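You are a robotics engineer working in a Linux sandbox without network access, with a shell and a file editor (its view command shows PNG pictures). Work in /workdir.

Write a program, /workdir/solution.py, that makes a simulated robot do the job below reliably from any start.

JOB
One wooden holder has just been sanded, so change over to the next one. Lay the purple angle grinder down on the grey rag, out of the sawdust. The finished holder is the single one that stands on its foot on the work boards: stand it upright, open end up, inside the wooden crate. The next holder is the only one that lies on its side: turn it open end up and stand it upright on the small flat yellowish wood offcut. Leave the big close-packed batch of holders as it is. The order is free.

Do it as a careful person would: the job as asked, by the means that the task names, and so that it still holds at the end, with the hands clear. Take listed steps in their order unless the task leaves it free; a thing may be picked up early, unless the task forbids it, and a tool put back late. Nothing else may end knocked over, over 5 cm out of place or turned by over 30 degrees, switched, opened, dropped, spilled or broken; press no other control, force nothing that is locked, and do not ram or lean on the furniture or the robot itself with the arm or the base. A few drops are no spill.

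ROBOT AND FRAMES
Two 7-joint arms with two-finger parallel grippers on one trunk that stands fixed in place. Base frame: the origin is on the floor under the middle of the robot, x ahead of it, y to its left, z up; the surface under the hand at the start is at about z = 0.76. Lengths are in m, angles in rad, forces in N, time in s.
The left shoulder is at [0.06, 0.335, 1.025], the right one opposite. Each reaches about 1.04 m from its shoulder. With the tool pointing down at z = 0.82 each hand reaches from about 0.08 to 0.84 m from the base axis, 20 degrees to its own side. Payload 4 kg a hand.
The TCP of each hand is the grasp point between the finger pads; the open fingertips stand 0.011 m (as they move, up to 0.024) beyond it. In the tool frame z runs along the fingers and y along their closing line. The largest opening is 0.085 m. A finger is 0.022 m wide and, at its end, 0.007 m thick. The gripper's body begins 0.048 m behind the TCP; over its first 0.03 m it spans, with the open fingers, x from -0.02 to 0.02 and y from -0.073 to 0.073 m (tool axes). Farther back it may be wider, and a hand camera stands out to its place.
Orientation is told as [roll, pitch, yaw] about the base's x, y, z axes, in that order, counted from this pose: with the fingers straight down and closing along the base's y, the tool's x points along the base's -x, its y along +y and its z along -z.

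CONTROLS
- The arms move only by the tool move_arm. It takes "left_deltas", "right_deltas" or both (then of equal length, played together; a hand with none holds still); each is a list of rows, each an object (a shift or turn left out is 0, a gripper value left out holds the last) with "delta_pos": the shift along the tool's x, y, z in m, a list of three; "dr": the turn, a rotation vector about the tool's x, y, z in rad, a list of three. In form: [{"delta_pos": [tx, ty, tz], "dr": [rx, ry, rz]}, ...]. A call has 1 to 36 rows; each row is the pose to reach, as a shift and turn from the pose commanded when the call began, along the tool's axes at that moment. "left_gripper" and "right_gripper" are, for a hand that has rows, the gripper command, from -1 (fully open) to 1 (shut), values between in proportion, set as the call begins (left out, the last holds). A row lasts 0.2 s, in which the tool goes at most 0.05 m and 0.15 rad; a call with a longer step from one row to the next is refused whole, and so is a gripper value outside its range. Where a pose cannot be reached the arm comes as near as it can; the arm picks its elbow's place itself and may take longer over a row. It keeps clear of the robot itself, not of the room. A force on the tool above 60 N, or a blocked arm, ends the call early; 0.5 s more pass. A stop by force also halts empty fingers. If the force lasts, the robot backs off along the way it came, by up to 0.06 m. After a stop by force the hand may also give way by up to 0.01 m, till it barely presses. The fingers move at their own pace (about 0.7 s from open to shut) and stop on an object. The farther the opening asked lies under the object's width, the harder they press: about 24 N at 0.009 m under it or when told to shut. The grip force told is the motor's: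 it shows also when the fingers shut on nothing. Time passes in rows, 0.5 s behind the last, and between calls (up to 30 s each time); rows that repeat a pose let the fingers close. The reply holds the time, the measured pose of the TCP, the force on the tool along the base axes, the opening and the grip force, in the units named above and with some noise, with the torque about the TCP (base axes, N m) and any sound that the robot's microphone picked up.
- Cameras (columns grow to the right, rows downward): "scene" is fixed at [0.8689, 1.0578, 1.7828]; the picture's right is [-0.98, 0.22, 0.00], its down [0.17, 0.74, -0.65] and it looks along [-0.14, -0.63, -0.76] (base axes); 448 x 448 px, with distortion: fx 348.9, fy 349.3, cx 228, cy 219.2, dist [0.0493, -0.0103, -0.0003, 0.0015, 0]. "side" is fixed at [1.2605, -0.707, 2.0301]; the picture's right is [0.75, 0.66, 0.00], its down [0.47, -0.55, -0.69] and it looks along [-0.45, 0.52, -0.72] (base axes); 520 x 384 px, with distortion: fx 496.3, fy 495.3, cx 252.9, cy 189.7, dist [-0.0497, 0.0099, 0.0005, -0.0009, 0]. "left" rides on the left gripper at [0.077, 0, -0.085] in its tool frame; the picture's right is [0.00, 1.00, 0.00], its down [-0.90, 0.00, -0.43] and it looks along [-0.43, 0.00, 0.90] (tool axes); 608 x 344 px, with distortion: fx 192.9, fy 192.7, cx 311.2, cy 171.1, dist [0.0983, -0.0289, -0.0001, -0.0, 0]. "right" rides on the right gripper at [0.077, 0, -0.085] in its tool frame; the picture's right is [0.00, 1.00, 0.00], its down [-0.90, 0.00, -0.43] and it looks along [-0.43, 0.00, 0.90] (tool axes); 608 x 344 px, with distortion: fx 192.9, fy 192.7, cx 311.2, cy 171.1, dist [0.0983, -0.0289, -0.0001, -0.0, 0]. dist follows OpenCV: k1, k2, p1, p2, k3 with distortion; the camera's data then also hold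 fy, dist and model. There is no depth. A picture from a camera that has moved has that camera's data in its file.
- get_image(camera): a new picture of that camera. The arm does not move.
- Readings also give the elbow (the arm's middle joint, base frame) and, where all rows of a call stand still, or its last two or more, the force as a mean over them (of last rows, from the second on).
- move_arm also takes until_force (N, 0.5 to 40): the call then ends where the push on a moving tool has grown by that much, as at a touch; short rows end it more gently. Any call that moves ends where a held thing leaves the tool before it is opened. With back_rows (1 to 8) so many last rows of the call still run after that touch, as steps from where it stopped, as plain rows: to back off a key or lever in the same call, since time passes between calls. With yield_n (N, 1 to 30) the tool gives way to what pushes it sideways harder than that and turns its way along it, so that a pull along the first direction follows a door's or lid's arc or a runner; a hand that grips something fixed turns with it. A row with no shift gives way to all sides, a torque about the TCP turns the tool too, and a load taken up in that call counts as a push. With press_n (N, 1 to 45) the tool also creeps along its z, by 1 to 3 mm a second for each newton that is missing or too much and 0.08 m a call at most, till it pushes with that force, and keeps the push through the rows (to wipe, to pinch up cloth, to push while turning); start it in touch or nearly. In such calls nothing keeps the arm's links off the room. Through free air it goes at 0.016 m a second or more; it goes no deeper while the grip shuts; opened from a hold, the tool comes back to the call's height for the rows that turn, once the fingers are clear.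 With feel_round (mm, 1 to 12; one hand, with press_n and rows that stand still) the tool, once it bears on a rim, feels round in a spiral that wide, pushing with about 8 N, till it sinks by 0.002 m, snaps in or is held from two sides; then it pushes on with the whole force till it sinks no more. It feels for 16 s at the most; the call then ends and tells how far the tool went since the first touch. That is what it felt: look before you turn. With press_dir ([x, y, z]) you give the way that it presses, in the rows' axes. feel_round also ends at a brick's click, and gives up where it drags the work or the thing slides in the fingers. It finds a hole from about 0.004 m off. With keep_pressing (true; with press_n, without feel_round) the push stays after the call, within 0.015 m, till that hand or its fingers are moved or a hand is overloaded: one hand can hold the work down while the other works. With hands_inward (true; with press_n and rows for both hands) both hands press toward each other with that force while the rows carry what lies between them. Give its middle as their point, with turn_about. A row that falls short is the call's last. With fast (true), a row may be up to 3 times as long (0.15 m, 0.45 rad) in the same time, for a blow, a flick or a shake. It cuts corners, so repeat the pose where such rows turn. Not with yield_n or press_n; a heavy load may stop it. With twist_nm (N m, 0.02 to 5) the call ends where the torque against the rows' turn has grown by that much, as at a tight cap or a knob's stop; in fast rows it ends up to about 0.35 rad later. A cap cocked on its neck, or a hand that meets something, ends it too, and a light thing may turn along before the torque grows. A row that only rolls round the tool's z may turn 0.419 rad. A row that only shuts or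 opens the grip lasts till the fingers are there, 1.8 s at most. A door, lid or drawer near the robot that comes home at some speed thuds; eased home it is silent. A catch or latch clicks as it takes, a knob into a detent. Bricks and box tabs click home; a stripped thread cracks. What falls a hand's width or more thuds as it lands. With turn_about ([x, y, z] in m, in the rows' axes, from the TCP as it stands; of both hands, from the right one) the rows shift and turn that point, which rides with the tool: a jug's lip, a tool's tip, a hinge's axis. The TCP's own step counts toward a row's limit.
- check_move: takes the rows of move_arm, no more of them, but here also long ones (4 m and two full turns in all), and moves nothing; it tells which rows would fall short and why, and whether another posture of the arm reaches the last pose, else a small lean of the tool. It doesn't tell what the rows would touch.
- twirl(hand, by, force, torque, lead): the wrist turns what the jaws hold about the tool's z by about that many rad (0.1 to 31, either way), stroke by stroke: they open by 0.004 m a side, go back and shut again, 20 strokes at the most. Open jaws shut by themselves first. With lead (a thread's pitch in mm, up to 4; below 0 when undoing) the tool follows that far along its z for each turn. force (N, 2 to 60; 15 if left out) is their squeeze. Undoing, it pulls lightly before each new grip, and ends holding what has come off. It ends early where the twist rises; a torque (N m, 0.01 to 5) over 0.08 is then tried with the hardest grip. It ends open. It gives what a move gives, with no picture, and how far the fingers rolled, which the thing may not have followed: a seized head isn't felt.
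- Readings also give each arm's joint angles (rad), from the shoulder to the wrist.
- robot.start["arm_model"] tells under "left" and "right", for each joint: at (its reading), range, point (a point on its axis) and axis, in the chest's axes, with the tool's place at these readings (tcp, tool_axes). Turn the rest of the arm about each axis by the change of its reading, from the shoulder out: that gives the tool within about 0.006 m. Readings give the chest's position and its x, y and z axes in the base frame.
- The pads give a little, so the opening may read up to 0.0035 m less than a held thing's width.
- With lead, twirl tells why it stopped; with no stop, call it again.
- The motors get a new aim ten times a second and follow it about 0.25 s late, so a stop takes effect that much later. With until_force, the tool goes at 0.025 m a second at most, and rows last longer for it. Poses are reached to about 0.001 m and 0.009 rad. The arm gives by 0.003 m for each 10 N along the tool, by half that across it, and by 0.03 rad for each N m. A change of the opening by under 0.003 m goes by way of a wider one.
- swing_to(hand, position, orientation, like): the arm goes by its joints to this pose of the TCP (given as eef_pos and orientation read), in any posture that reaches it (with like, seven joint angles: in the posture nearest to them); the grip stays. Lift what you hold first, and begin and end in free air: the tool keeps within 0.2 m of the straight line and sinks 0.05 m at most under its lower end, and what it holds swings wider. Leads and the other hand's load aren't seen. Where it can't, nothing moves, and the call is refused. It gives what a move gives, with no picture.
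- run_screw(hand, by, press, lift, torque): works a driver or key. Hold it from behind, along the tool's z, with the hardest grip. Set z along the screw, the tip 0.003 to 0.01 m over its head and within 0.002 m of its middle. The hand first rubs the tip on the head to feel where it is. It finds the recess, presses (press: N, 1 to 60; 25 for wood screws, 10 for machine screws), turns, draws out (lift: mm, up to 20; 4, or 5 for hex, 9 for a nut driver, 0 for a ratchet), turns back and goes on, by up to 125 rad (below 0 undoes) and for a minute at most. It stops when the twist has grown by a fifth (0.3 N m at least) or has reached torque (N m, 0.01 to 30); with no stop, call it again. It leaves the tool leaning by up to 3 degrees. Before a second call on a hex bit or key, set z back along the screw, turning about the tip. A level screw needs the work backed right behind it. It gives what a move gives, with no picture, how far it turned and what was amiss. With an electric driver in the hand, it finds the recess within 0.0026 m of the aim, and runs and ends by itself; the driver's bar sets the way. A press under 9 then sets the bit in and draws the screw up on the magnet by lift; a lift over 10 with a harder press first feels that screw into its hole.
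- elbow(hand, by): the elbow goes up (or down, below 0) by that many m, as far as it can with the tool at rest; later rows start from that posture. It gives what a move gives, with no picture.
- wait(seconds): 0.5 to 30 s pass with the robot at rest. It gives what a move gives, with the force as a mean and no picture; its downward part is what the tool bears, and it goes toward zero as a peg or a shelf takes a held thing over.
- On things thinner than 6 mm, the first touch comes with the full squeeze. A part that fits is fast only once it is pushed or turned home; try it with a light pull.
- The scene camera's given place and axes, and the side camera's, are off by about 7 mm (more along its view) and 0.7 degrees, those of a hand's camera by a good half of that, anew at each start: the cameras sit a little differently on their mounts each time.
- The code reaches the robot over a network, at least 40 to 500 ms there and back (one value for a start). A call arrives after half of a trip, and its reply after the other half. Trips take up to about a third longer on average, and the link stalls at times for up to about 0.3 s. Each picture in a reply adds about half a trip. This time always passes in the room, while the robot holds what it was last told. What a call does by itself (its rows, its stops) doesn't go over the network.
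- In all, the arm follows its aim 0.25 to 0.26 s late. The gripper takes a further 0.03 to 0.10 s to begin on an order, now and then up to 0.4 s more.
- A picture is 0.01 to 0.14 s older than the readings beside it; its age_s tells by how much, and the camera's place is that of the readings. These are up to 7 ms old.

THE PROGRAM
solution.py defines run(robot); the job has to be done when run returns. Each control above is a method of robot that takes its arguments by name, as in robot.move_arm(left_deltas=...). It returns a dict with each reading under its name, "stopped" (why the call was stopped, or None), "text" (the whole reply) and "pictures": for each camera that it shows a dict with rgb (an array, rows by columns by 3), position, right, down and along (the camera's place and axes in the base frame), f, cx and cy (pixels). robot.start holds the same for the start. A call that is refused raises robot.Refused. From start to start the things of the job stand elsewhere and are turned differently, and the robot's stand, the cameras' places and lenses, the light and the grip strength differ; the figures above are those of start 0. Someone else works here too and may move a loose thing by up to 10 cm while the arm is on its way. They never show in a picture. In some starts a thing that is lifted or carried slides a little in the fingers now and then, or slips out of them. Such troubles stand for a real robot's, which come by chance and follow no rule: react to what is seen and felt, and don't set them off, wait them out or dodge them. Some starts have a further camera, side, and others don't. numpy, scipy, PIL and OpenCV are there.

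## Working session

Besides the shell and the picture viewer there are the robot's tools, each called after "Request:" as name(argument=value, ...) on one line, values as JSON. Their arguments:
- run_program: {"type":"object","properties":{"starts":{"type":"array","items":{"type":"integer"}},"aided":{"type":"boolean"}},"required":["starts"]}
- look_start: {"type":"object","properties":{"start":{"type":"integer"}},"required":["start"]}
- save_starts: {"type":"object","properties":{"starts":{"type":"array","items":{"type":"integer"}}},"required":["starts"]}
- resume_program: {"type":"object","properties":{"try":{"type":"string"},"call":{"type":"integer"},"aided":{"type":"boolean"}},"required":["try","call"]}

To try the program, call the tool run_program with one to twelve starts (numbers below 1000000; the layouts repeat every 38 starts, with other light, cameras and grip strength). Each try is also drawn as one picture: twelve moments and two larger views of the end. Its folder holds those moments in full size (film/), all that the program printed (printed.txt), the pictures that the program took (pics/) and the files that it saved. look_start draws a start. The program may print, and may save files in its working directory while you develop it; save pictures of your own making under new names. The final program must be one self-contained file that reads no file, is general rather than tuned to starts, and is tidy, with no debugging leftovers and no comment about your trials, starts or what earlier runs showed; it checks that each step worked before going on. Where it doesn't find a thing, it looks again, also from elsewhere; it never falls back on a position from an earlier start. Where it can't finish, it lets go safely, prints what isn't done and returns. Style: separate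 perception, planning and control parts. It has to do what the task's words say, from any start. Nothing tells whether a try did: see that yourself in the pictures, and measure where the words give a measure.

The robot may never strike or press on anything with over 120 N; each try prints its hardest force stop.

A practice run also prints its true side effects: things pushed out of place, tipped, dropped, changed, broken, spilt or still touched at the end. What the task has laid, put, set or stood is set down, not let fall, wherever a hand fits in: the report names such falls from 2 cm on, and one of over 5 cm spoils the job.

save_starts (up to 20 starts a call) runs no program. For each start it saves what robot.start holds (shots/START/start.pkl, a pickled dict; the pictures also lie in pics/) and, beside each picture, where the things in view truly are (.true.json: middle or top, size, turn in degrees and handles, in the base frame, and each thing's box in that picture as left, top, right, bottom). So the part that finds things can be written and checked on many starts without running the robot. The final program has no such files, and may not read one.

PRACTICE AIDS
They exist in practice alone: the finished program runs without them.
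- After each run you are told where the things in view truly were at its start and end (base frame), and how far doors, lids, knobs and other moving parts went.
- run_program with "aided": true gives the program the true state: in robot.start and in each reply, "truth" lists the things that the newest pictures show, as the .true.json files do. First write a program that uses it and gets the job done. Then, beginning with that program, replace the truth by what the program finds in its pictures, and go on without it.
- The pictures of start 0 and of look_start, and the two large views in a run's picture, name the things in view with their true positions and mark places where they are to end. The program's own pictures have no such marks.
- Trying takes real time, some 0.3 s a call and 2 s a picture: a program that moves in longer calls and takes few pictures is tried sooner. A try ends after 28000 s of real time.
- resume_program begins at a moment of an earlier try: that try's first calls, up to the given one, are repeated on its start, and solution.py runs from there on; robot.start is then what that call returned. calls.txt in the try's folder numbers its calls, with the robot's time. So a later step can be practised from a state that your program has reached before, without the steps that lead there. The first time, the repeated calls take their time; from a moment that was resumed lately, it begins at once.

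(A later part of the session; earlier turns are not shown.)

```bash
cd /workdir; ls; wc -l src/*.py dev/*.py; cat src/10_base.py src/20_view.py
```

```text
dev
pics
runs
shots
solution.py
src
start0
  186 src/10_base.py
  227 src/20_view.py
  216 src/30_models.py
  146 src/40_colour.py
  386 src/50_plan.py
   19 dev/cam.py
   42 dev/collect.py
   32 dev/lib.py
   17 dev/meas.py
   17 dev/summ.py
   13 dev/summ2.py
   13 dev/t_cal.py
   23 dev/t_col.py
    9 dev/t_find.py
   18 dev/t_find2.py
   18 dev/t_off.py
   13 dev/t_plan.py
   11 dev/t_rag.py
 1406 total
"""Change-over at a sanding bench.

The finished holder goes upright into the crate, the lying holder upright onto
the offcut, and the angle grinder onto the rag.

Parts: shapes and frames, perception, planning, control, and the job itself.
Lengths are in metres and angles in radians, in the robot's base frame.
"""
import itertools
from dataclasses import dataclass, replace
from functools import cached_property

import cv2
import numpy as np
from scipy.optimize import least_squares
from scipy.spatial.transform import Rotation

# =============================================================================
# Shapes and frames
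# =============================================================================

UP = np.array([0.0, 0.0, 1.0])
deg = np.radians

HOLDER_HALF = 0.059            # half the length, from the middle to foot or mouth
HOLDER_FOOT = 0.029            # half the width at the foot
HOLDER_MOUTH = 0.035           # half the width at the mouth
HOLDER_WALL = 0.005
HOLDER_GROOVES = (-0.034, -0.018, 0.018, 0.034)    # pale rings, along the axis
HOLDER_TAPER = np.arctan((HOLDER_MOUTH - HOLDER_FOOT) / (2 * HOLDER_HALF))

CRATE_HALF = np.array([0.20, 0.15])
CRATE_HEIGHT = 0.21
CRATE_WALL = 0.012
CRATE_POST = 0.025
CRATE_FLOOR = 0.012

OFFCUT_HEIGHT = 0.022
OFFCUT_OUTLINE = np.array([(-45, 17), (-3, 44), (35, 39), (41, 11), (37, -28), (-2, -39), (-38, -27)]) / 1000

# The grinder's x runs along its body towards the head, its y towards the sanding pad.
GRINDER_RADIUS = 0.030
GRINDER_TAIL, GRINDER_SEAM, GRINDER_NECK, GRINDER_NOSE = -0.122, -0.027, 0.090, 0.153
GRINDER_PAD = np.array([0.122, 0.058, 0.0])
GRINDER_PAD_RADIUS = 0.055
GRINDER_LYING_HEIGHT = 0.034   # of its axis

MAX_OPENING = 0.085


class Trouble(Exception):
    """A step did not work out; the job decides whether to try it again."""


def unit(v):
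    return np.asarray(v, float) / np.linalg.norm(v)


def wrap(angle, period=2 * np.pi):
    return (angle + period / 2) % period - period / 2


def level(heading):
    """The horizontal unit vector with this heading."""
    return np.array([np.cos(heading), np.sin(heading), 0.0])


def heading_of(v):
    return np.arctan2(v[..., 1], v[..., 0])


def gap(a, b):
    """The horizontal distance between two points."""
    return np.linalg.norm(np.asarray(a)[..., :2] - np.asarray(b)[..., :2], axis=-1)


def turn(rotvec):
    return cv2.Rodrigues(np.asarray(rotvec, float))[0]


def rotvec_of(R):
    return Rotation.from_matrix(R).as_rotvec()


class Pose:
    """A rigid frame, or an array of them: the columns of R are the axes, p is the origin."""

    def __init__(self, p=(0.0, 0.0, 0.0), R=np.eye(3)):
        self.p = np.array(p, float)
        self.R = np.array(np.broadcast_to(R, self.p.shape + (3,)), float)

    @classmethod
    def stack(cls, poses):
        return cls([pose.p for pose in poses], [pose.R for pose in poses])

    def __getitem__(self, index):
        return Pose(self.p[index], self.R[index])

    def __len__(self):
        return len(self.p)

    def __matmul__(self, other):
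        return Pose(self.p + (self.R @ other.p[..., None])[..., 0], self.R @ other.R)

    def inverse(self):
        return Pose(-self.R.T @ self.p, self.R.T)

    def place(self, points):
        """Points of this frame in the base frame."""
        origin = self.p if self.p.ndim == 1 else self.p[..., None, :]
        return np.asarray(points) @ np.swapaxes(self.R, -1, -2) + origin

    def local(self, points):
        return (np.asarray(points) - self.p) @ self.R

    def shifted(self, by):
        return Pose(self.p + by, self.R)

    def backed(self, distance):
        return self.shifted(-distance * self.z)

    def spun(self, angle):
        """Turned about the vertical through its origin."""
        return Pose(self.p, turn(angle * UP) @ self.R)

    @property
    def z(self):
        return self.R[..., 2]

    @property
    def yaw(self):
        return heading_of(self.R[..., 0])


def flat_pose(x, y, z, yaw):
    return Pose((x, y, z), turn(yaw * UP))


def tool_axes(heading, lean, roll=0.0):
    """A tool that points down, leaning towards a heading, with its camera on top."""
    z = np.sin(lean) * level(heading) - np.cos(lean) * UP
    x = np.cos(lean) * level(heading) + np.sin(lean) * UP
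    return np.column_stack([x, np.cross(z, x), z]) @ turn(roll * UP)


def holder_width(along):
    """Half the holder's width at this distance from its middle towards the mouth."""
    return (HOLDER_FOOT + HOLDER_MOUTH) / 2 + along * np.tan(HOLDER_TAPER)


def holder_pose(stance, x, y, yaw, ground):
    """A holder at rest; its z runs from foot to mouth. Lying, yaw is the heading of z."""
    if stance == "standing":
        return flat_pose(x, y, ground + HOLDER_HALF, yaw)
    if stance == "inverted":
        return Pose((x, y, ground + HOLDER_HALF), turn(yaw * UP) @ turn([np.pi, 0, 0]))
    return Pose((x, y, ground + holder_width(0.0)),
                turn(yaw * UP) @ turn([0, np.pi / 2 - HOLDER_TAPER, 0]))


def stance_of(pose):
    return "standing" if pose.z[2] > 0.7 else "inverted" if pose.z[2] < -0.7 else "lying"


def hand_balls(opening):
    """The hand and wrist as balls (x, y, z, radius) in the tool frame."""
    half = opening / 2
    tip = 0.011 + 0.013 * (1 - (opening / MAX_OPENING) ** 2)
    balls = []
    for sx, sy in itertools.product((-1, 1), repeat=2):
        for back in (0.004, 0.014, 0.024, 0.034):
            balls.append((sx * 0.007, sy * (half + 0.004), tip - back, 0.004))
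        balls += [(sx * 0.005, sy * (half + 0.009), tip - 0.044, 0.010),
                  (sx * 0.005, sy * (half + 0.018), tip - 0.060, 0.013),
                  (sx * 0.006, sy * (half * 0.6 + 0.012), -0.056, 0.013),
                  (sx * 0.005, sy * (half * 0.3 + 0.044), -0.082, 0.015)]
    balls += [(0.0, y, -0.069, 0.021) for y in (-0.02, 0.0, 0.02)]
    balls += [(0.026 * np.cos(a), 0.026 * np.sin(a), -0.092, 0.012)
              for a in np.arange(12) * np.pi / 6]
    balls += [(0.0, 0.0, z, 0.040) for z in np.arange(-0.12, -0.27, -0.02)]
    balls += [(0.0, 0.0, -0.31, 0.065)]
    return np.array(balls)


CAMERA_BALLS = np.array([(x, y, z, 0.02) for y in (-0.028, 0.0, 0.028)
                         for x, z in ((0.088, -0.100), (0.07, -0.118), (0.05, -0.135))])


# =============================================================================
# Perception: cameras
# =============================================================================

BENCH = ((0.20, 1.30), (-0.30, 1.10))     # the x and y range that is searched
BENCH_HEIGHTS = np.arange(0.745, 0.815, 0.005)
CAMERA_IN_TOOL = Pose((0.077, 0.0, -0.085),
                      np.column_stack([(0, 1, 0), unit((-0.903, 0, -0.429)), unit((-0.429, 0, 0.903))]))
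# Log RGB to brightness, blue against red, and green against both; colour edges count more.
EDGE_COLOURS = np.array([[1 / 3, -1.0, -1.5], [1 / 3, 0.0, 3.0], [1 / 3, 1.0, -1.5]], np.float32)


def blur(image, sigma):
    return cv2.GaussianBlur(image, (0, 0), sigma)


def sample(image, pixels):
    """Bilinear look-up of an array (..., 2) of pixel places."""
    shape = pixels.shape[:-1]
    flat = pixels.reshape(-1, 2).astype(np.float32)
    count = len(flat)
    flat = np.pad(flat, ((0, -count % 256), (0, 0))).reshape(-1, 256, 2)
    values = cv2.remap(image, flat, None, cv2.INTER_LINEAR)
    return values.reshape((-1,) + image.shape[2:])[:count].reshape(shape + image.shape[2:])


def line_features(channels):
    """Per pixel: the structure tensor (for edges) and the curvature of paleness (for grooves)."""
    gx, gy = (cv2.Sobel(channels, -1, *order, scale=1 / 8) for order in ((1, 0), (0, 1)))
    pale = blur(channels[..., 0] + 0.5 * channels[..., 1], 0.8)
    bends = [cv2.Sobel(pale, -1, *order, scale=-1 / 4) for order in ((2, 0), (1, 1), (0, 2))]
    tensor = [cv2.transform(product, np.ones((1, 3))) for product in (gx * gx, gx * gy, gy * gy)]
    return np.stack(tensor, -1), np.stack(bends, -1)


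def line_response(features, nx, ny, groove):
    """0 to 1 for an edge or a pale groove that runs across the direction (nx, ny)."""
    xx, xy, yy = np.moveaxis(features, -1, 0)
    across = xx * (nx * nx) + xy * (2 * nx * ny) + yy * (ny * ny)
    along = xx + yy - across
    if groove:
        strength = np.maximum(across - np.abs(along), -0.01)
        return strength / (np.abs(strength) + 0.02)
    strength = np.maximum(np.sqrt(np.maximum(across, 0)) - 1.5 * np.sqrt(np.maximum(along, 0)), 0)
    return strength / (strength + 0.04)


class Grid:
    """A level raster in the base frame: rows run along x, columns along y."""

    def __init__(self, xs, ys, step):
        self.step = step
        self.xs, self.ys = np.arange(*xs, step), np.arange(*ys, step)

    @classmethod
    def around(cls, centre, reach, step):
        return cls((centre[0] - reach, centre[0] + reach), (centre[1] - reach, centre[1] + reach), step)

    def points(self, z):
        x, y = np.meshgrid(self.xs, self.ys, indexing="ij")
        return np.stack([x, y, np.full_like(x, z)], -1)

    def at(self, row, column):
        return np.stack([self.xs[0] + self.step * np.asarray(row),
                         self.ys[0] + self.step * np.asarray(column)], -1)


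def hidden_by(crate, eye, points):
    """Whether the crate's walls lie between the eye and these points."""
    eye, points = crate.local(eye), crate.local(points)
    sight = eye - points
    sight[np.abs(sight) < 1e-9] = 1e-9
    low, high = np.r_[-CRATE_HALF, 0.0], np.r_[CRATE_HALF, CRATE_HEIGHT]
    a, b = (low - points) / sight, (high - points) / sight
    enter, leave = np.minimum(a, b).max(-1), np.maximum(a, b).min(-1)
    leaves_by_top = np.isclose(leave, b[..., 2])
    return (enter < leave) & (leave > 0) & (enter < 1) & ~((enter < 0) & leaves_by_top)


class View:
    """One picture with its camera. `hand` are the balls of the hand that carries the camera."""

    def __init__(self, picture, hand=None):
        self.rgb = np.asarray(picture["rgb"], np.float32)
        self.given = Pose(picture["position"], np.column_stack(
            [picture["right"], picture["down"], picture["along"]]))
        self.pose = self.given
        self.focal = np.array([picture["f"], picture.get("fy", picture["f"])])
        self.centre = np.array([picture["cx"], picture["cy"]])
        self.dist = np.asarray(picture.get("dist", np.zeros(5)), float)
        self.free = np.zeros(self.rgb.shape[:2], np.float32)
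        self.free[3:-3, 3:-3] = 1
        if hand is not None:
            self._mask_hand(hand)
        self.log = np.log(blur(self.rgb, 0.6) + 12)
        self.channels = self.log @ EDGE_COLOURS
        self.lines = line_features(self.channels)

    @cached_property
    def grinder_colours(self):
        return grinder_colours(self)

    def _mask_hand(self, balls):
        rays = self._rays(np.stack(np.meshgrid(*map(np.arange, self.free.shape[::-1])), -1)[::2, ::2])
        rays /= np.linalg.norm(rays, axis=-1, keepdims=True)
        hidden = np.zeros(rays.shape[:2], bool)
        for centre, radius in zip(CAMERA_IN_TOOL.local(balls[:, :3]), balls[:, 3] + 0.007):
            if centre[2] > 0:
                hidden |= rays @ centre > np.sqrt(centre @ centre - radius ** 2)
        self.free *= 1 - cv2.resize(hidden.astype(np.float32), self.free.shape[::-1])

    def _rays(self, pixels):
        bent = (np.asarray(pixels, float) - self.centre) / self.focal
        xy = bent
        for _ in range(12):
            xy = xy + 0.8 * (bent - self._bend(xy))
        return np.concatenate([xy, np.ones_like(xy[..., :1])], -1)

    def _bend(self, xy):
        k1, k2, p1, p2, k3 = self.dist.tolist()
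        x, y = xy[..., 0], xy[..., 1]
        r2 = np.minimum(x * x + y * y, 3.2)
        gain = 1 + r2 * (k1 + r2 * (k2 + r2 * k3))
        return np.stack([x * gain + 2 * p1 * x * y + p2 * (r2 + 2 * x * x),
                         y * gain + 2 * p2 * x * y + p1 * (r2 + 2 * y * y)], -1)

    def project(self, points):
        q = self.pose.local(points).astype(np.float32)
        xy = np.clip(q[..., :2] / np.maximum(q[..., 2:], 1e-4), -4, 4)
        pixels = self._bend(xy) * self.focal.astype(np.float32) + self.centre.astype(np.float32)
        pixels[q[..., 2] < 0.01] = -100
        return pixels

    def sees(self, points, pixels, crate=None):
        """A weight for each point: 0 where it is hidden, and less for a far one than for a near one."""
        weight = sample(self.free, pixels) * np.minimum(1, 0.35 / np.linalg.norm(points - self.pose.p, axis=-1))
        return weight if crate is None else weight * ~hidden_by(crate, self.pose.p, points)

    def top_down(self, image, grid, z, crate=None, slant=1.3):
        """The image laid onto the level plane at z, and where that is in view at no more than this slant."""
        points = grid.points(z)
        pixels = self.project(points)
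        valid = (sample(self.free, pixels) > 0.99) & (gap(points, self.pose.p) < slant * (self.pose.p[2] - z))
        if crate is not None:
            valid[valid] = ~hidden_by(crate, self.pose.p, points[valid])
        return sample(image, pixels), valid


def board_texture(view, grid, z, crate=None):
    grey, valid = view.top_down(view.log[..., 1], grid, z, crate)
    weight = valid.astype(np.float32)
    grain = blur(grey, 1.0) - blur(grey * weight, 6.0) / np.maximum(blur(weight, 6.0), 1e-3)
    return np.tanh(grain / 0.06), valid


def rough_bench_height(views):
    """The height at which the views agree best on the grain of the boards."""
    grid = Grid(*BENCH, 0.005)
    agreement = []
    for z in BENCH_HEIGHTS:
        layers = np.array([np.multiply(*board_texture(view, grid, z)) for view in views])
        agreement.append(np.sum(layers.sum(0) ** 2) / np.sum(layers ** 2))
    return float(BENCH_HEIGHTS[np.argmax(agreement)])


def match_boards(views, z, search):
    """Patches of the boards found in two views: (view, view, place in the one, in the other)."""
    grid, half = Grid(*BENCH, 0.002), 16
    layers = [board_texture(view, grid, z) for view in views]
    outer = half + search
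    whole = [cv2.erode(valid.astype(np.uint8), np.ones((2 * half + 7,) * 2), borderValue=0) > 0
             for _, valid in layers]
    matches = []
    for a, b in itertools.combinations(range(len(views)), 2):
        both = (whole[a] & whole[b])[outer:-outer:half, outer:-outer:half]
        found = []
        for row, column in np.argwhere(both) * half + outer:
            patch = layers[a][0][row - half:row + half + 1, column - half:column + half + 1]
            area = layers[b][0][row - outer:row + outer + 1, column - outer:column + outer + 1]
            fit = cv2.matchTemplate(area, patch, cv2.TM_CCOEFF_NORMED)
            r, c = np.unravel_index(np.argmax(fit), fit.shape)
            if fit[r, c] < 0.7 or min(r, c) == 0 or max(r, c) == 2 * search:
                continue
            peak = fit[r - 1:r + 2, c - 1:c + 2]
            mixed = (peak[0, 0] + peak[2, 2] - peak[0, 2] - peak[2, 0]) / 4
            bend = -np.array([[peak[0, 1] + peak[2, 1] - 2 * peak[1, 1], mixed],
                              [mixed, peak[1, 0] + peak[1, 2] - 2 * peak[1, 1]]])
            if np.linalg.eigvalsh(bend)[0] < 0.015:
                continue
            step = np.linalg.solve(bend, [(peak[2, 1] - peak[0, 1]) / 2, (peak[1, 2] - peak[1, 0]) / 2])
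            found.append((row, column, row + r - search + step[0], column + c - search + step[1]))
        if found:
            found = np.array(found).T
            rays = [view.pose.local(np.column_stack([grid.at(*place), np.full(found.shape[1], z)]))
                    for view, place in ((views[a], found[:2]), (views[b], found[2:]))]
            matches.append((views[a], views[b], *rays))
    return matches


def calibrate(views):
    """Finds how the hand's camera really sits on its mount, and the height of the boards.

    Both follow from making the grain of the boards coincide in all views."""
    def mount_of(v):
        return Pose(v[:3], turn(v[3:6]))

    def on_boards(view, rays, v):
        camera = view.given @ mount_of(v)
        rays = rays @ camera.R.T
        return camera.p[:2] + rays[:, :2] * ((v[6] - camera.p[2]) / rays[:, 2:])

    def misfit(v, matches):
        gaps = [(on_boards(a, rays_a, v) - on_boards(b, rays_b, v)).ravel() / 0.001
                for a, b, rays_a, rays_b in matches]
        return np.concatenate(gaps + [v[:3] / 0.003, v[3:6] / 0.006])

    v = np.r_[np.zeros(6), rough_bench_height(views)]
    for search, softness in ((8, 2.0), (3, 0.6)):
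        matches = match_boards(views, v[6], search)
        if sum(len(match[2]) for match in matches) < 40:
            raise Trouble("too little of the boards is in view")
        v = least_squares(misfit, v, args=(matches,), loss="cauchy", f_scale=softness, x_scale=0.003).x
        for view in views:
            view.pose = view.given @ mount_of(v)
    return mount_of(v), float(v[6])
```

```bash
cd /workdir; cat src/30_models.py src/40_colour.py
```

```text
# =============================================================================
# Perception: holders, crate and offcut, by fitting their lines
# =============================================================================

@dataclass
class Sighting:
    pose: Pose
    score: float


class Model:
    """The look of a thing; subclasses tell how well a view bears out each of some poses."""

    doubt = 0.0    # a weight of silent evidence, so that poses of which little is seen score low

    def evidence(self, view, poses, crate):
        """For each pose: the weighted response of the model's points, and their summed weight."""
        raise NotImplementedError

    def score(self, views, poses, crate=None):
        response, weight = np.sum([self.evidence(view, poses, crate) for view in views], 0)
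        return response / (weight + self.doubt)

    def refine(self, views, pose_of, start, steps, crate=None, rounds=4):
        """Climbs the score over the parameters of pose_of, with ever finer steps."""
        offsets = np.array(list(itertools.product((0, -1, 1), repeat=len(start))))
        best, steps = np.array(start, float), np.array(steps, float)
        for _ in range(rounds):
            for _ in range(4):
                trials = best + offsets * steps
                scores = self.score(views, Pose.stack([pose_of(*trial) for trial in trials]), crate)
                best = trials[np.argmax(scores)]
                if np.argmax(scores) == 0:
                    break
            steps /= 2
        return Sighting(pose_of(*best), float(scores.max()))


class Wireframe(Model):
    """Points on the lines of a thing. A point shows if one of its two faces is turned to the camera."""

    def __init__(self, lines, spacing):
        rows = []
        for start, end, face, other_face, groove in lines:
            start, end = np.array(start, float), np.array(end, float)
            count = max(1, int(np.linalg.norm(end - start) / spacing))
            rows += [(start + (end - start) * (i + 0.5) / count, unit(end - start), face, other_face, groove)
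                     for i in range(count)]
        self.points, self.tangents, self.faces, self.other_faces, self.groove = map(np.array, zip(*rows))
        self.doubt = 0.06 * len(self.points)

    def evidence(self, view, poses, crate):
        points = poses.place(self.points)
        sight = (view.pose.p - points) @ poses.R
        distance = np.linalg.norm(sight, axis=-1)
        facing = np.maximum(np.sum(self.faces * sight, -1), np.sum(self.other_faces * sight, -1)) / distance
        pixels = view.project(points)
        weight = np.clip((facing - 0.1 * self.groove) / 0.15, 0, 1) * view.sees(points, pixels, crate)
        run = view.project(poses.place(self.points + 0.002 * self.tangents)) - pixels
        run /= np.linalg.norm(run, axis=-1, keepdims=True) + 1e-9
        response = np.empty_like(weight)
        for groove in set(self.groove.tolist()):
            of = self.groove == groove
            response[:, of] = line_response(sample(view.lines[groove], pixels[:, of]),
                                            -run[:, of, 1], run[:, of, 0], groove)
        return np.sum(response * weight, 1), np.sum(weight, 1)


def holder_lines():
    lines = []
    for quarter in range(4):
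        out, across = level(quarter * np.pi / 2), level((quarter + 1) * np.pi / 2)

        def at(side, along, inset=0.0):
            return (out + side * across) * (holder_width(along) - inset) + along * UP

        lines.append((at(1, -HOLDER_HALF), at(1, HOLDER_HALF), out, across, False))
        lines += [(at(-1, along), at(1, along), out, out, True) for along in HOLDER_GROOVES]
        rim = [(side, HOLDER_HALF - dip) for side, dip in ((-1, 0.001), (-0.4, 0.005), (0.4, 0.005), (1, 0.001))]
        for a, b in zip(rim, rim[1:]):
            lines.append((at(*a), at(*b), out, UP, False))
            lines.append((at(*a, HOLDER_WALL), at(*b, HOLDER_WALL), UP, UP, False))
        foot = [(side, rise - HOLDER_HALF) for side, rise in
                ((-1, 0), (-0.48, 0), (-0.4, 0.008), (0.4, 0.008), (0.48, 0), (1, 0))]
        lines += [(at(*a), at(*b), out, -UP, False) for a, b in zip(foot, foot[1:])]
    return lines


def crate_lines():
    lines = []
    for quarter in range(4):
        out, across = level(quarter * np.pi / 2), level((quarter + 1) * np.pi / 2)
        depth, length = CRATE_HALF[quarter % 2], CRATE_HALF[1 - quarter % 2]
        top = CRATE_HEIGHT * UP
        for reach, half in ((depth, length), (depth - CRATE_WALL, length - CRATE_WALL - CRATE_POST)):
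            lines.append((reach * out - half * across + top, reach * out + half * across + top, UP, UP, False))
        corner = depth * out + length * across
        lines.append((corner, corner + top, out, across, False))
    return lines


OFFCUT_SIDES = list(zip(OFFCUT_OUTLINE, np.roll(OFFCUT_OUTLINE, 1, 0)))
OFFCUT_WIRES = Wireframe([((*a, OFFCUT_HEIGHT), (*b, OFFCUT_HEIGHT), UP, UP, False) for a, b in OFFCUT_SIDES], 0.005)
HOLDER_WIRES = Wireframe(holder_lines(), 0.005)
CRATE_WIRES = Wireframe(crate_lines(), 0.015)


def level_line_maps(views, grid, z, groove, crate=None, directions=18):
    """For each direction, how well the views show a level line at height z through each cell."""
    total = np.zeros((directions, len(grid.xs), len(grid.ys)), np.float32)
    count = np.zeros(total.shape[1:], np.float32)
    for view in views:
        channels, valid = view.top_down(view.channels, grid, z, crate, 2.5)
        features = line_features(blur(channels, 0.5))[groove][valid]
        for k in range(directions):
            angle = np.pi * k / directions
            total[k][valid] += line_response(features, -np.cos(angle), np.sin(angle), groove)
        count += valid
    return total / (count + 0.4)


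def scan(layers, grid, yaws, keep):
    """The best (x, y, yaw) for level lines laid over line maps: layers are (maps, [(start, end), ...])."""
    shape = (len(grid.xs), len(grid.ys))
    pad = int(0.26 / grid.step)
    layers = [(np.pad(maps, ((0, 0), (pad, pad), (pad, pad))), lines) for maps, lines in layers]
    best, best_yaw = np.zeros(shape, np.float32), np.zeros(shape)
    for yaw in yaws:
        spin = turn(yaw * UP)[:2, :2]
        total = np.zeros(shape, np.float32)
        for maps, lines in layers:
            for start, end in np.array(lines) @ spin.T:
                layer = maps[int(round(heading_of(end - start) / np.pi * len(maps))) % len(maps)]
                for share in (np.arange(10) + 0.5) / 10:
                    row, column = np.round((start + share * (end - start)) / grid.step).astype(int) + pad
                    total += layer[row:row + shape[0], column:column + shape[1]]
        best_yaw[total > best] = yaw
        best = np.maximum(best, total)
    peaks = np.argwhere(best >= cv2.dilate(best, np.ones((7, 7))))
    peaks = peaks[np.argsort(-best[tuple(peaks.T)])[:keep]]
    return [(*grid.at(row, column), best_yaw[row, column]) for row, column in peaks]


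def rectangle(half_x, half_y):
    corners = [(half_x, half_y), (-half_x, half_y), (-half_x, -half_y), (half_x, -half_y)]
    return list(zip(corners, corners[1:] + corners[:1]))


def search_grid(near, margin, step):
    return Grid(*BENCH, step) if near is None else Grid.around(near, margin, step)


def find_crate(views, ground, near=None):
    """The crate's frame, with its origin under the middle of its floor."""
    grid = search_grid(near, 0.40, 0.004)
    maps = level_line_maps(views, grid, ground + CRATE_HEIGHT, False)
    lines = rectangle(*CRATE_HALF) + rectangle(*(CRATE_HALF - CRATE_WALL))
    found = [CRATE_WIRES.refine(views, lambda x, y, yaw: flat_pose(x, y, ground, yaw), start,
                                (0.003, 0.003, 0.015))
             for start in scan([(maps, lines)], grid, deg(np.arange(0, 180, 2)), 5)]
    return max(found, key=lambda sighting: sighting.score)


def find_holders(views, ground, stance, near=None, crate=None, keep=8):
    """Candidate holders in one stance, the best first."""
    grid = search_grid(near, 0.20, 0.0025)

    def maps(height, groove):
        return level_line_maps(views, grid, ground + height, groove, crate)

    if stance == "lying":
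        side = holder_width(0.0)
        grooves = [((along, -side), (along, side)) for along in HOLDER_GROOVES]
        layers = [(maps(2 * side, True), grooves), (maps(2 * side, False), rectangle(HOLDER_HALF - 0.003, side))]
        starts = scan(layers, grid, deg(np.arange(0, 180, 7.5)), keep)
        starts += [(x, y, yaw + np.pi) for x, y, yaw in starts]
    else:
        top = HOLDER_MOUTH if stance == "standing" else HOLDER_FOOT
        lines = rectangle(top, top) + rectangle(top - HOLDER_WALL, top - HOLDER_WALL)
        starts = scan([(maps(2 * HOLDER_HALF - 0.004, False), lines)], grid, deg(np.arange(0, 90, 7.5)), keep)

    def pose_of(x, y, yaw):
        return holder_pose(stance, x, y, yaw, ground)

    found = [HOLDER_WIRES.refine(views, pose_of, start, (0.002, 0.002, 0.06), crate, 3) for start in starts]
    return sorted(found, key=lambda sighting: -sighting.score)


def find_offcut(views, ground, near=None, crate=None):
    """The offcut's frame on the boards: a seven-sided outline that is paler than what lies round it."""
    grid = search_grid(near, 0.20, 0.0025)
    top = ground + OFFCUT_HEIGHT
    maps = level_line_maps(views, grid, top, False, crate)
    found = []
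    for start in scan([(maps, OFFCUT_SIDES)], grid, deg(np.arange(0, 360, 8)), 6):
        for extra in deg((0, 90, 180, 270)):
            found.append(OFFCUT_WIRES.refine(views, lambda x, y, yaw: flat_pose(x, y, ground, yaw),
                                             np.add(start, (0, 0, extra)), (0.002, 0.002, 0.08), crate, 3))
    for sighting in found:
        sighting.score *= outline_paleness(views, sighting.pose, crate)
    return max(found, key=lambda sighting: sighting.score)


def outline_paleness(views, offcut, crate):
    """The share of the offcut's outline along which it is paler inside than outside."""
    outline = OFFCUT_WIRES.points
    paler, seen = 0.0, 1.0
    for view in views:
        inner, outer = (offcut.place(outline * (scale, scale, 1)) for scale in (0.85, 1.15))
        pixels = view.project(np.array([inner, outer]))
        weight = view.sees(outer, pixels[1], crate)
        paler += weight @ np.clip(np.subtract(*sample(view.channels, pixels)[..., 0]) / 0.06, 0, 1)
        seen += weight.sum()
    return paler / seen


# =============================================================================
# Perception: grinder, rag and bare boards, by colour and parallax
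# =============================================================================

def ramp(value, zero, one):
    return np.clip((value - zero) / (one - zero), 0, 1)


def grinder_colours(view):
    """Per pixel: how purple, how black or purple, and how red it is, against the wood all round."""
    wood = np.median(view.channels[::4, ::4][view.free[::4, ::4] > 0.5], 0)
    light, blue, green = np.moveaxis(view.channels - wood, -1, 0)
    purple = ramp(blue, 0.30, 0.45) * ramp(green, -0.35, -0.60) * ramp(green + 0.4 * blue, -0.05, -0.25)
    body = np.maximum(purple, ramp(blue, 0.2, 0.35) * ramp(light, -0.3, -0.6))
    red = ramp(blue, 0.0, -0.2) * ramp(green, -0.8, -1.3)
    return blur(np.stack([purple, body, red], -1).astype(np.float32), 0.8)


class GrinderBody(Model):
    """A round body, purple in front and black behind, told from what lies beside and beyond it."""

    def __init__(self):
        rows = []    # along the axis, beside it as seen, the weights of purple and of body
        for along in np.arange(GRINDER_TAIL + 0.014, GRINDER_NECK - 0.004, 0.008):
            purple = 1.0 if along > GRINDER_SEAM else -1.0
            for side in (-1, 1):
                rows += [(along, side * share * GRINDER_RADIUS, purple / 2, 0.5) for share in (0.5, 0.88)]
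                if along < 0.05:
                    rows.append((along, side * 1.15 * GRINDER_RADIUS, -0.5, -0.7))
        for beside in np.linspace(-0.02, 0.02, 6):
            rows += [(GRINDER_NECK + 0.006, beside, -1, 0), (GRINDER_TAIL - 0.008, beside, 0, -0.5)]
        self.along, self.beside, *weights = np.array(rows).T
        self.weights = np.transpose(weights)
        self.worth = np.maximum(self.weights.sum(1), self.weights[:, 1]).clip(0)
        self.doubt = 0.15 * self.worth.sum()

    def evidence(self, view, poses, crate):
        centres = poses.place(np.outer(self.along, (1, 0, 0)))
        across = np.cross(poses.R[:, None, :, 0], view.pose.p - centres)
        points = centres + self.beside[:, None] * across / np.linalg.norm(across, axis=-1, keepdims=True)
        pixels = view.project(points)
        weight = view.sees(points, pixels, crate)
        response = np.sum(sample(view.grinder_colours, pixels)[..., :2] * self.weights, -1)
        return np.sum(response * weight, 1), weight @ self.worth


GRINDER_BODY = GrinderBody()


def with_pad(views, body):
    """The grinder's frame, rolled about its axis to where the red rim of the pad shows."""
    angles = np.linspace(0, 2 * np.pi, 36, endpoint=False)
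    rim = GRINDER_PAD + GRINDER_PAD_RADIUS * np.stack([np.cos(angles), 0 * angles, np.sin(angles)], -1)
    poses = Pose.stack([body @ Pose(R=turn([roll, 0, 0])) for roll in angles])
    red = sum(sample(blur(view.grinder_colours[..., 2], 3), view.project(poses.place(rim))).sum(1)
              for view in views)
    return poses[np.argmax(red)]


def find_grinder(views, ground, near=None, crate=None):
    grid = search_grid(near, 0.30, 0.005)
    z = ground + GRINDER_LYING_HEIGHT
    layers = [view.top_down(view.grinder_colours[..., 0], grid, z, crate, 2.5) for view in views]
    purple = sum(colour * valid for colour, valid in layers) / (sum(valid for _, valid in layers) + 0.5)
    middle = grid.at(*np.unravel_index(np.argmax(blur(purple, 5)), purple.shape))
    starts = [(*(middle - (GRINDER_SEAM + GRINDER_NECK) / 2 * level(yaw)[:2]), z, yaw)
              for yaw in deg(np.arange(0, 360, 10))]
    start = starts[np.argmax(GRINDER_BODY.score(views, Pose.stack([flat_pose(*s) for s in starts]), crate))]
    body = GRINDER_BODY.refine(views, flat_pose, start, (0.008, 0.008, 0.004, 0.08), crate)
    return Sighting(with_pad(views, body.pose), body.score)


def disc(radius, grid):
    size = 2 * int(radius / grid.step) + 1
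    return cv2.getStructuringElement(cv2.MORPH_ELLIPSE, (size, size))


def disc_mean(image, radius, grid):
    kernel = disc(radius, grid).astype(np.float32)
    return cv2.filter2D(image.astype(np.float32), -1, kernel / kernel.sum())


def filled_hull(mask):
    hull = np.zeros(mask.shape, np.uint8)
    if mask.any():
        cv2.fillConvexPoly(hull, cv2.convexHull(np.argwhere(mask)[:, ::-1].astype(np.int32)), 1)
    return hull > 0


class BenchMap:
    """The bench from above. Views agree on the grain of bare boards, and disagree on what is raised."""

    def __init__(self, views, ground, crate):
        self.grid = grid = Grid(*BENCH, 0.004)
        grain, valid = map(np.array, zip(*(board_texture(view, grid, ground, crate) for view in views)))
        grain, self.count = grain * valid, valid.sum(0)
        power = np.sum(grain ** 2, 0) / self.count.clip(1)
        shared = (grain.sum(0) ** 2 - self.count * power) / (self.count * (self.count - 1)).clip(1)
        spread = np.where(self.count > 1, power - shared, 0)
        self.raised = ramp(blur(spread, 2), 0.08, 0.25)
        flat = blur(shared, 6) > 0.6 * blur(power, 6) + 0.01
        self.top = filled_hull(cv2.erode(flat.astype(np.uint8), disc(0.02, grid)) > 0)

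    def bare_places(self):
        """Places (x, y) on the bench with nothing on the boards close by."""
        bare = disc_mean((self.raised > 0.5) | (self.count < 2) | ~self.top, 0.07, self.grid) < 0.06
        return self.grid.at(*(8 * np.argwhere(bare[::8, ::8]).T))


def greyness(views, grid, ground, crate):
    """Blue against green from above, chiefly from the nearest view, and where that is known."""
    z = ground + 0.012
    total, weights = 0.0, 1e-6
    for view in views:
        log, valid = view.top_down(view.log, grid, z, crate, 1.8)
        weight = valid * (log[..., 1] < np.log(260)) / np.sum((grid.points(z) - view.pose.p) ** 2, -1) ** 3
        total, weights = total + weight * (log[..., 2] - log[..., 1]), weights + weight
    known = weights > 1e-3
    return np.where(known, total / weights, np.median((total / weights)[known])).astype(np.float32), known


def find_rag(views, ground, crate, bench, near=None):
    """The points (x, y) that the rag covers, or None: an evenly grey patch with folds, amid warmer wood."""
    grid = bench.grid
    grey, known = greyness(views, grid, ground, crate)
    ring = [(0.16 * level(a)[:2] / grid.step).round().astype(int) for a in np.arange(12) * np.pi / 6]
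    smooth = blur(grey, 5)
    wood = np.median([np.roll(smooth, offset, (0, 1)) for offset in ring], 0)
    mottle = np.sqrt(np.maximum(blur(grey ** 2, 3) - blur(grey, 3) ** 2, 0))
    cloth = ramp(grey - wood, 0.02, 0.07) * ramp(grey - wood, 0.26, 0.20) * ramp(mottle, 0.06, 0.03)
    if near is None:
        score = disc_mean(cloth * bench.top * (0.3 + 0.7 * bench.raised), 0.07, grid)
    else:
        score = disc_mean(cloth, 0.08, grid) * (gap(grid.points(0), near) < 0.13)
    seed = np.unravel_index(np.argmax(score), score.shape)
    if score[seed] < 0.25:
        return None
    away = gap(grid.points(0), grid.at(*seed))
    contrast = np.median(grey[away < 0.06]) - wood[seed]
    alike = (np.abs((blur(grey, 0.7) - wood[seed]) / contrast - 1.15) < 0.65) & (away < 0.16) & known
    mask = cv2.morphologyEx(alike.astype(np.uint8), cv2.MORPH_CLOSE, disc(0.005, grid))
    labels = cv2.connectedComponents(cv2.morphologyEx(mask, cv2.MORPH_OPEN, disc(0.025, grid)))[1]
    core = labels[(away < 0.05) & (labels > 0)]
    return grid.at(*np.nonzero(filled_hull(labels == np.bincount(core).argmax()))) if len(core) else None
```

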